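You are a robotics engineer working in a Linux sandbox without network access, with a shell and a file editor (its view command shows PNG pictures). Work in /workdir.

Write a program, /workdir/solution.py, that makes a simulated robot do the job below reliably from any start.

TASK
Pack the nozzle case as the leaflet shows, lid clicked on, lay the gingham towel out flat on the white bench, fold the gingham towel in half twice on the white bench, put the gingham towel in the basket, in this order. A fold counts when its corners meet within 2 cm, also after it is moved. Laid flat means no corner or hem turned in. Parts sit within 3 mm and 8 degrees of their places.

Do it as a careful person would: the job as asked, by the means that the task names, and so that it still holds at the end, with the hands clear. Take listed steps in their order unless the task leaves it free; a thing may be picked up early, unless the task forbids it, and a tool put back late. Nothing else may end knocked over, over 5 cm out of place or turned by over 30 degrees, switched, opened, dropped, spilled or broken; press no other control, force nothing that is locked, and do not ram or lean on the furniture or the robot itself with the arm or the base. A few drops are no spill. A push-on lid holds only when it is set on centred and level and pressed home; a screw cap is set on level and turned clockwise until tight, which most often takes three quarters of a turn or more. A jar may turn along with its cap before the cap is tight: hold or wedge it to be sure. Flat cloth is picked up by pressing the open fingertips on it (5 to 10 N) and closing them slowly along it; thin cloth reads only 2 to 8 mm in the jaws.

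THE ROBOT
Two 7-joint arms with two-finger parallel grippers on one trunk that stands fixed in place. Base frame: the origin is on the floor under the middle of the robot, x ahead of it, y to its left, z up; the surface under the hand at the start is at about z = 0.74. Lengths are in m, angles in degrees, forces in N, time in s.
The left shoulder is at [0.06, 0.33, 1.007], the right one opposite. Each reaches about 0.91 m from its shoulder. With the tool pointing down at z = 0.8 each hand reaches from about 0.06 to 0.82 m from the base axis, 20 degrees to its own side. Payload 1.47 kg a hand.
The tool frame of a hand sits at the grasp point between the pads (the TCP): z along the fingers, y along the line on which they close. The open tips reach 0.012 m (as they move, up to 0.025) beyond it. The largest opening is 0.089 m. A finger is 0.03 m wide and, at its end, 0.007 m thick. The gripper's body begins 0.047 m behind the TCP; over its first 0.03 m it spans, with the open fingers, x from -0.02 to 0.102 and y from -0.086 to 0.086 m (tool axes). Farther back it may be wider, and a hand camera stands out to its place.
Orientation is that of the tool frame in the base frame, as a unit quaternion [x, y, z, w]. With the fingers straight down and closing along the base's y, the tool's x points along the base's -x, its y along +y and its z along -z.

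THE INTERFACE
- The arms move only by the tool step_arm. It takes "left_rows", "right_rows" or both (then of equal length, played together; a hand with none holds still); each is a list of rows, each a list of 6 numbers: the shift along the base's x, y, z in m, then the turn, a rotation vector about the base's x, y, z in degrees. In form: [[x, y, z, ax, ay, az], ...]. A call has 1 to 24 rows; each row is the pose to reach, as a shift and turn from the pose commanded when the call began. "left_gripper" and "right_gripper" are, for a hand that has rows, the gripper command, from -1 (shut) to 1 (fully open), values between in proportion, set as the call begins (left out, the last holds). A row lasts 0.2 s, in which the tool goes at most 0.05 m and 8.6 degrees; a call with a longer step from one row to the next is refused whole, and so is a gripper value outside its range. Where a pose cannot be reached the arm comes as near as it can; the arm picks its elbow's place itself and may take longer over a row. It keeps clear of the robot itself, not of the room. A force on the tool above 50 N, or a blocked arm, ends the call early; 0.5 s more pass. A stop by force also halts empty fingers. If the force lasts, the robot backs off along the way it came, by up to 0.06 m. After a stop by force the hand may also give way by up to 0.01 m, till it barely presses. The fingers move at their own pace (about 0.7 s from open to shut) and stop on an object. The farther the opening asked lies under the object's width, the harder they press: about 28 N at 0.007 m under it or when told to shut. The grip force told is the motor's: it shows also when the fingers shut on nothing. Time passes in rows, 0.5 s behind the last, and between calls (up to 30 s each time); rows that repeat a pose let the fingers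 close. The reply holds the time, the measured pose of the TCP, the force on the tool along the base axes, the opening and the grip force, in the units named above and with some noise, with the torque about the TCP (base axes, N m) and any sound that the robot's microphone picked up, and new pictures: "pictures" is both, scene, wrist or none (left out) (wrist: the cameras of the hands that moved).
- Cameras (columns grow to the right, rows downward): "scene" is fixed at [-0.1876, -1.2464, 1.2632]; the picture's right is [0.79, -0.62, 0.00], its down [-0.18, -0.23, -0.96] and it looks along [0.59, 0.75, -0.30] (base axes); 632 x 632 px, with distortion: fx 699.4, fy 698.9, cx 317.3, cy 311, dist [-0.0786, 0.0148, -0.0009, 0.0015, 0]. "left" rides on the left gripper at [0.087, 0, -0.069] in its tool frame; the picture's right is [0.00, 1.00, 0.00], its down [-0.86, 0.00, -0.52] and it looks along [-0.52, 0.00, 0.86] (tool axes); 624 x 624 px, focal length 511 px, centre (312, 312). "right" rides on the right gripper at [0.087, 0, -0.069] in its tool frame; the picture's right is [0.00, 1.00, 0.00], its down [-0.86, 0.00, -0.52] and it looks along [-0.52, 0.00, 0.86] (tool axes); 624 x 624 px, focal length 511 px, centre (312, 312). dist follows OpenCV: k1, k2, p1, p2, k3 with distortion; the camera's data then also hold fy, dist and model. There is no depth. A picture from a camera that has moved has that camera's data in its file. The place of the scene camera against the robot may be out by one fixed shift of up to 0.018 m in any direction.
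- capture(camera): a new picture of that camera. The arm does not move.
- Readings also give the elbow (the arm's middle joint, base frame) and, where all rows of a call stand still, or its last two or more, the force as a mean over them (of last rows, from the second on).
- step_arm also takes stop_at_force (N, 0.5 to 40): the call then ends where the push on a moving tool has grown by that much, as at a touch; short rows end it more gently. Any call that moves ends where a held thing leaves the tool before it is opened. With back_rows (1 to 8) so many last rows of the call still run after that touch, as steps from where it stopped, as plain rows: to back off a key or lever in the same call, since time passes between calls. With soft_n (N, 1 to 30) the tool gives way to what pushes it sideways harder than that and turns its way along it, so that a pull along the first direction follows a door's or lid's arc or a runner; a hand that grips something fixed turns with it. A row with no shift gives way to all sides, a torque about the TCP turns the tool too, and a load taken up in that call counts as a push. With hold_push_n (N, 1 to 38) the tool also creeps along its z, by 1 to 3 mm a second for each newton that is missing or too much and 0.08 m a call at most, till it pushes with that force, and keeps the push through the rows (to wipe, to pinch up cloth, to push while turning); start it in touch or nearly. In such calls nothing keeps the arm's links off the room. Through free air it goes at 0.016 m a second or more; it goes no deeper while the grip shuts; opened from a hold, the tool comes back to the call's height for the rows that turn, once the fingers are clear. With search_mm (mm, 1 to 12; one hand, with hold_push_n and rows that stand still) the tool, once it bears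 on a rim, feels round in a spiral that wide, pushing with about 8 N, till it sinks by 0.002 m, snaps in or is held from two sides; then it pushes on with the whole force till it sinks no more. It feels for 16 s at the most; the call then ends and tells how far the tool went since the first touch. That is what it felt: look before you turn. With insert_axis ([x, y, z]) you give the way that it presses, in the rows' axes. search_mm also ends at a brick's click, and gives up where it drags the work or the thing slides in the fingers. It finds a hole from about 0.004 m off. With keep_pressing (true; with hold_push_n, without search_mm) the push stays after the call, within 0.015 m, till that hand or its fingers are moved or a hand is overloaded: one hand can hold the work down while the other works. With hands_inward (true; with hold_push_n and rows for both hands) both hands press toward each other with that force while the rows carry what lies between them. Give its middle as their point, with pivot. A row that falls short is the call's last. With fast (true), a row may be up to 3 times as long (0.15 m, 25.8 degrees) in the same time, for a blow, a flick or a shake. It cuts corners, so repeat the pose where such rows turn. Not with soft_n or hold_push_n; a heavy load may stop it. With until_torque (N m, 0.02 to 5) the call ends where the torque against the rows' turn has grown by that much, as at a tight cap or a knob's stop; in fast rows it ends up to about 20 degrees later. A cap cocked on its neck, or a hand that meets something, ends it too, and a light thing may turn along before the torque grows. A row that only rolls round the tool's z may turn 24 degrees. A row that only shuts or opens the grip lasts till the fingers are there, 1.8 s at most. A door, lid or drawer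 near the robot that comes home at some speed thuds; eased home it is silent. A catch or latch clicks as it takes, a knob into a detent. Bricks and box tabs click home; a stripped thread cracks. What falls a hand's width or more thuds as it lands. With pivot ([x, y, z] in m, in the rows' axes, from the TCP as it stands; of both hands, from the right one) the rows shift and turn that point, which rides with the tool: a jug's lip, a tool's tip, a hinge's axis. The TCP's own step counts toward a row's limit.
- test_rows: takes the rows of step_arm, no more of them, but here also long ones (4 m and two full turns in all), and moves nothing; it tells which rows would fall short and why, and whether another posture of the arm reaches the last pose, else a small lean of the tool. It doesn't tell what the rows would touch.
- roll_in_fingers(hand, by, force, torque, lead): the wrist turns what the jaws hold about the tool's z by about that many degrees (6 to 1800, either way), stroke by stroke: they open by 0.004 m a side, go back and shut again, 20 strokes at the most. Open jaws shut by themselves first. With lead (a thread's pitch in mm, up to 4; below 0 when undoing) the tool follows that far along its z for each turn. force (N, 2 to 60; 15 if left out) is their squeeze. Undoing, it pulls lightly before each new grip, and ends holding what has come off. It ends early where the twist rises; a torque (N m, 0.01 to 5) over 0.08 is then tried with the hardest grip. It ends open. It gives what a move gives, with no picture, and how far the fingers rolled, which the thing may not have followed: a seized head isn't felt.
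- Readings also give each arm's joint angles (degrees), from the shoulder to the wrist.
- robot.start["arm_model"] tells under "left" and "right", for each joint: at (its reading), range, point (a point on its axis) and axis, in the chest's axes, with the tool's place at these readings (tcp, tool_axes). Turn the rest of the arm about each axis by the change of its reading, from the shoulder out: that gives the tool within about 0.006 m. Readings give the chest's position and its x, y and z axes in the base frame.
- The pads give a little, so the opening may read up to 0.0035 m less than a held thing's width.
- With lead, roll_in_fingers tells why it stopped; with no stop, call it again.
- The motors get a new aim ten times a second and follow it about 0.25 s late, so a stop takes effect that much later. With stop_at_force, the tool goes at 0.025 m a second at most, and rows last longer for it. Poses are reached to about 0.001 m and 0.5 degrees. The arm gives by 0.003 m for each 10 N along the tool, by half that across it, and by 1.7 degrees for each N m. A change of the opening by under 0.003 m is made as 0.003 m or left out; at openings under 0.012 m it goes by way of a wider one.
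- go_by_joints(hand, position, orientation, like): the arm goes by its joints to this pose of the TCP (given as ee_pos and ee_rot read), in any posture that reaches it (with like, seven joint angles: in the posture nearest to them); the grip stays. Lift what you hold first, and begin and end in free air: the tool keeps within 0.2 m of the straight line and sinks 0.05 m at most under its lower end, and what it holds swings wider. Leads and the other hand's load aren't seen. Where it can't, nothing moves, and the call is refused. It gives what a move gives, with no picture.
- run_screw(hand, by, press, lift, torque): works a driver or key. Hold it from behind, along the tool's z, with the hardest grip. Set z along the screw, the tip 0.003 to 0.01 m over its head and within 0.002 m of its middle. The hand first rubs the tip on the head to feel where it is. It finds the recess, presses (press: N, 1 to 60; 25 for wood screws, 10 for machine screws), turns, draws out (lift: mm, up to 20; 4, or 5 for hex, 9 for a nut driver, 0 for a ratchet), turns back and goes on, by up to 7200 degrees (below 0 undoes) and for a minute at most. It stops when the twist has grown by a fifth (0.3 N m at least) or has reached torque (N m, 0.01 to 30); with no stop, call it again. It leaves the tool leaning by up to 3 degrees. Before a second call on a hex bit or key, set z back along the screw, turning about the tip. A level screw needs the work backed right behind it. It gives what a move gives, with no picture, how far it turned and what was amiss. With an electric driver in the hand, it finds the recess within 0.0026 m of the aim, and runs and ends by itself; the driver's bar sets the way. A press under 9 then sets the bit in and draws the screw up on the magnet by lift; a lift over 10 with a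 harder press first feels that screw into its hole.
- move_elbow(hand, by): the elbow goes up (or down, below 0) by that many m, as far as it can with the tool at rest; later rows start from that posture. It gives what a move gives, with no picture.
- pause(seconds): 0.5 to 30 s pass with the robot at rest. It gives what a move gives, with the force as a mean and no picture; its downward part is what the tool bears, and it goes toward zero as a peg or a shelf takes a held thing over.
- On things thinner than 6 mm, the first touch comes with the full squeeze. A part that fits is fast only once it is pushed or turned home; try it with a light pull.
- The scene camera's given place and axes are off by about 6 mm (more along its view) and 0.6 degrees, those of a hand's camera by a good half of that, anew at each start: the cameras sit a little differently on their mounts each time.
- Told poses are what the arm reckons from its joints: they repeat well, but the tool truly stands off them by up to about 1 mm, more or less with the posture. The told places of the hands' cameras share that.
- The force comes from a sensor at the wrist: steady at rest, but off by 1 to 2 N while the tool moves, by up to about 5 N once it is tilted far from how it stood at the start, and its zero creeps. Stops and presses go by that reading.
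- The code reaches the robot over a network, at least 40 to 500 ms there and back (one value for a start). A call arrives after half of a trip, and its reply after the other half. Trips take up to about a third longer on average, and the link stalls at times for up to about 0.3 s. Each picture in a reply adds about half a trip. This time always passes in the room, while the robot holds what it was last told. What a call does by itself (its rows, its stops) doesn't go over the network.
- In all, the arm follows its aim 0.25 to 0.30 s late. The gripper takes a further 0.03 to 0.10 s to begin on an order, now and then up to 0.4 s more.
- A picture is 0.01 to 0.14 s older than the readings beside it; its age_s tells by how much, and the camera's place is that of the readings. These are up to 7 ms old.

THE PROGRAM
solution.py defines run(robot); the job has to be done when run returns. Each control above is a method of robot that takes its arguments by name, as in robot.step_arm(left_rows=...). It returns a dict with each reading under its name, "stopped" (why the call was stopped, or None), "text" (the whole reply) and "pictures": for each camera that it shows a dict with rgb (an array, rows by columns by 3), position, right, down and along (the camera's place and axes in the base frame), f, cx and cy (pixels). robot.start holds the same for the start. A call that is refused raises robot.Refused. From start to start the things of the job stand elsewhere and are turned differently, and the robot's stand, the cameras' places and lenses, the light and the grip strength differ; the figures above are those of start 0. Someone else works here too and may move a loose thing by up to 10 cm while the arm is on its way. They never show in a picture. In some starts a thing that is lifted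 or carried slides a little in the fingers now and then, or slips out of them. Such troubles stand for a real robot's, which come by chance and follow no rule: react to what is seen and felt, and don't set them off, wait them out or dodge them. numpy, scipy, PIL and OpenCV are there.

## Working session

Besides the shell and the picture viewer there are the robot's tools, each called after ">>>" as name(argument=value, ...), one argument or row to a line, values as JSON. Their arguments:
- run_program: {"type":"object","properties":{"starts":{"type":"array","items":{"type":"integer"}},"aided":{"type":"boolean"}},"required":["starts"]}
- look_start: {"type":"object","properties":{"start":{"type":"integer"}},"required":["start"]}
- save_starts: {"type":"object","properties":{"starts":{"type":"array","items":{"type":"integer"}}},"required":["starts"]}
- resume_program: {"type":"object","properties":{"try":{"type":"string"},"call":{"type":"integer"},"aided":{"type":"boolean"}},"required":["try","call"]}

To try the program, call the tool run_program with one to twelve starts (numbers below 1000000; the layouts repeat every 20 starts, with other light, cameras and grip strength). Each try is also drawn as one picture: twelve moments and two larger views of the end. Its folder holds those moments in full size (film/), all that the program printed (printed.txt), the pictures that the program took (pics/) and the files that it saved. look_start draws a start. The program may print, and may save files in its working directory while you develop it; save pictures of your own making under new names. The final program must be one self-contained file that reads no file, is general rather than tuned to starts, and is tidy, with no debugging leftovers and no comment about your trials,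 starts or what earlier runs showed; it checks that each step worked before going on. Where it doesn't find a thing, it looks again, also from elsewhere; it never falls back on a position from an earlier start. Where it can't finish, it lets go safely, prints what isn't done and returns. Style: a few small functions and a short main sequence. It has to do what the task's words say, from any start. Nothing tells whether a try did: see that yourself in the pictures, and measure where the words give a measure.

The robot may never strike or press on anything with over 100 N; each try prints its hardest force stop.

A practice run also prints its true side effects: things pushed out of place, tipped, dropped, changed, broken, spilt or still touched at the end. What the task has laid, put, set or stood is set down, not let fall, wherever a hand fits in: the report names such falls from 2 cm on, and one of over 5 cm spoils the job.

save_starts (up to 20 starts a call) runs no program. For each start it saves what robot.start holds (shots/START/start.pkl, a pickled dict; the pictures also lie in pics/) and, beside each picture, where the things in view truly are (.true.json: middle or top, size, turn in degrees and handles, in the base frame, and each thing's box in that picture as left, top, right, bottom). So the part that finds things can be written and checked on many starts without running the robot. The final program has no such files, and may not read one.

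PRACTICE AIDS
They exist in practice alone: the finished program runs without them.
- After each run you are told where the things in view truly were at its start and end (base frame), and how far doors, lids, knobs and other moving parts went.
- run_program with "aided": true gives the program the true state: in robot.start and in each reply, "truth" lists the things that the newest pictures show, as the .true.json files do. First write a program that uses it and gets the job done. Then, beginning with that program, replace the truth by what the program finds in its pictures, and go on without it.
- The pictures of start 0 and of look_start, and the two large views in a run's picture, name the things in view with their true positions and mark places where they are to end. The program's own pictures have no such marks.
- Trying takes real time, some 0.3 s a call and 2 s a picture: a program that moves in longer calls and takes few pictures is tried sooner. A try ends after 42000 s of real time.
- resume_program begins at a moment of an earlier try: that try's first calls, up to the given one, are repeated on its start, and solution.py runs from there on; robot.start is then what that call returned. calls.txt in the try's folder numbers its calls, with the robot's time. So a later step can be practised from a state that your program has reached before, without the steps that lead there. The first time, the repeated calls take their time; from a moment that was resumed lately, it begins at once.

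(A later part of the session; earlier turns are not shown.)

>>> resume_program(
  try="042_start1111",
  call=135,
  aided=true,
)

```text
start 1111: the program ran to its end; ended at 325 s after 31 calls; force stops 0; side effects: none; picture: runs/049_start1111/film.png
truly, at the start (base frame, m): nozzle case middle [0.501, -0.28, 0.76], turned -90.0 degrees; large piping nozzle middle [0.416, -0.216, 0.764], turned -90.0 degrees; large piping nozzle middle [0.351, -0.259, 0.764], turned -90.0 degrees; large piping nozzle middle [0.416, -0.302, 0.764], turned -90.0 degrees; large piping nozzle middle [0.351, -0.345, 0.764], turned -90.0 degrees; small piping nozzle middle [0.351, -0.216, 0.759], turned -90.0 degrees; small piping nozzle middle [0.416, -0.259, 0.759], turned -90.0 degrees; small piping nozzle middle [0.351, -0.302, 0.759], turned -90.0 degrees; small piping nozzle middle [0.416, -0.345, 0.759], turned -90.0 degrees; nozzle case lid middle [0.586, -0.28, 0.769], turned -90.0 degrees; gingham towel middle [0.454, 0.073, 0.762], its own corners [[0.441, 0.097, 0.741], [0.523, -0.05, 0.745], [0.374, -0.032, 0.741], [0.417, 0.243, 0.761]], 21% lying open; white bench top [0.596, 0.095, 0.74], turned -90.0 degrees; basket top [0.441, 0.454, 0.745], turned -99.0 degrees; draining tray middle [0.461, -0.28, 0.744], turned -90.0 degrees; nozzle leaflet middle [0.78, 0.11, 0.873], turned -105.0 degrees; basket middle [0.441, 0.454, 0.762], turned -99.0 degrees
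truly, at the end (base frame, m): nozzle case middle [0.501, -0.28, 0.76], turned -90.0 degrees; large piping nozzle middle [0.416, -0.216, 0.764], turned -90.0 degrees; large piping nozzle middle [0.351, -0.259, 0.764], turned -90.0 degrees; large piping nozzle middle [0.416, -0.302, 0.764], turned -90.0 degrees; large piping nozzle middle [0.351, -0.345, 0.764], turned -90.0 degrees; small piping nozzle middle [0.351, -0.216, 0.759], turned -90.0 degrees; small piping nozzle middle [0.416, -0.259, 0.759], turned -90.0 degrees; small piping nozzle middle [0.351, -0.302, 0.759], turned -90.0 degrees; small piping nozzle middle [0.416, -0.345, 0.759], turned -90.0 degrees; nozzle case lid middle [0.586, -0.28, 0.769], turned -90.0 degrees; gingham towel middle [0.433, 0.443, 0.749], its own corners [[0.527, 0.351, 0.746], [0.529, 0.347, 0.747], [0.53, 0.346, 0.755], [0.533, 0.354, 0.758]], 26% lying open; white bench top [0.596, 0.095, 0.74], turned -90.0 degrees; basket top [0.441, 0.454, 0.745], turned -99.0 degrees; draining tray middle [0.461, -0.28, 0.744], turned -90.0 degrees; basket middle [0.441, 0.454, 0.762], turned -99.0 degrees
{'lean': [45, 45], 'height': 0.009, 'open': 0.014, 'stow': 1}
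hang 21/25 y 10 9 -7 -11 x 2 -1 -3 2 z 22 25 22 35 at [ 565. -172.] t 269.1
laid 11/14 y 6 -2 -5 2 x 1 -1 -1 0 z 1 1 8 14 at [ 566. -102.] t 271.8
[[180.0, 0.0, 45.0], [180.0, -0.0, 45.0]] [[-1.2, 0.0, 0.6], [1.7, -0.6, 3.2]]
fold2 11/14 y 6 -2 -5 1 x 1 -1 -1 0 z 1 1 8 14 at [ 566. -102.] t 277.8
basket 9/14 y 2 -2 -4 4 x -3 -1 0 3 z 6 7 15 18 at [530. 350.] t 324.4
```

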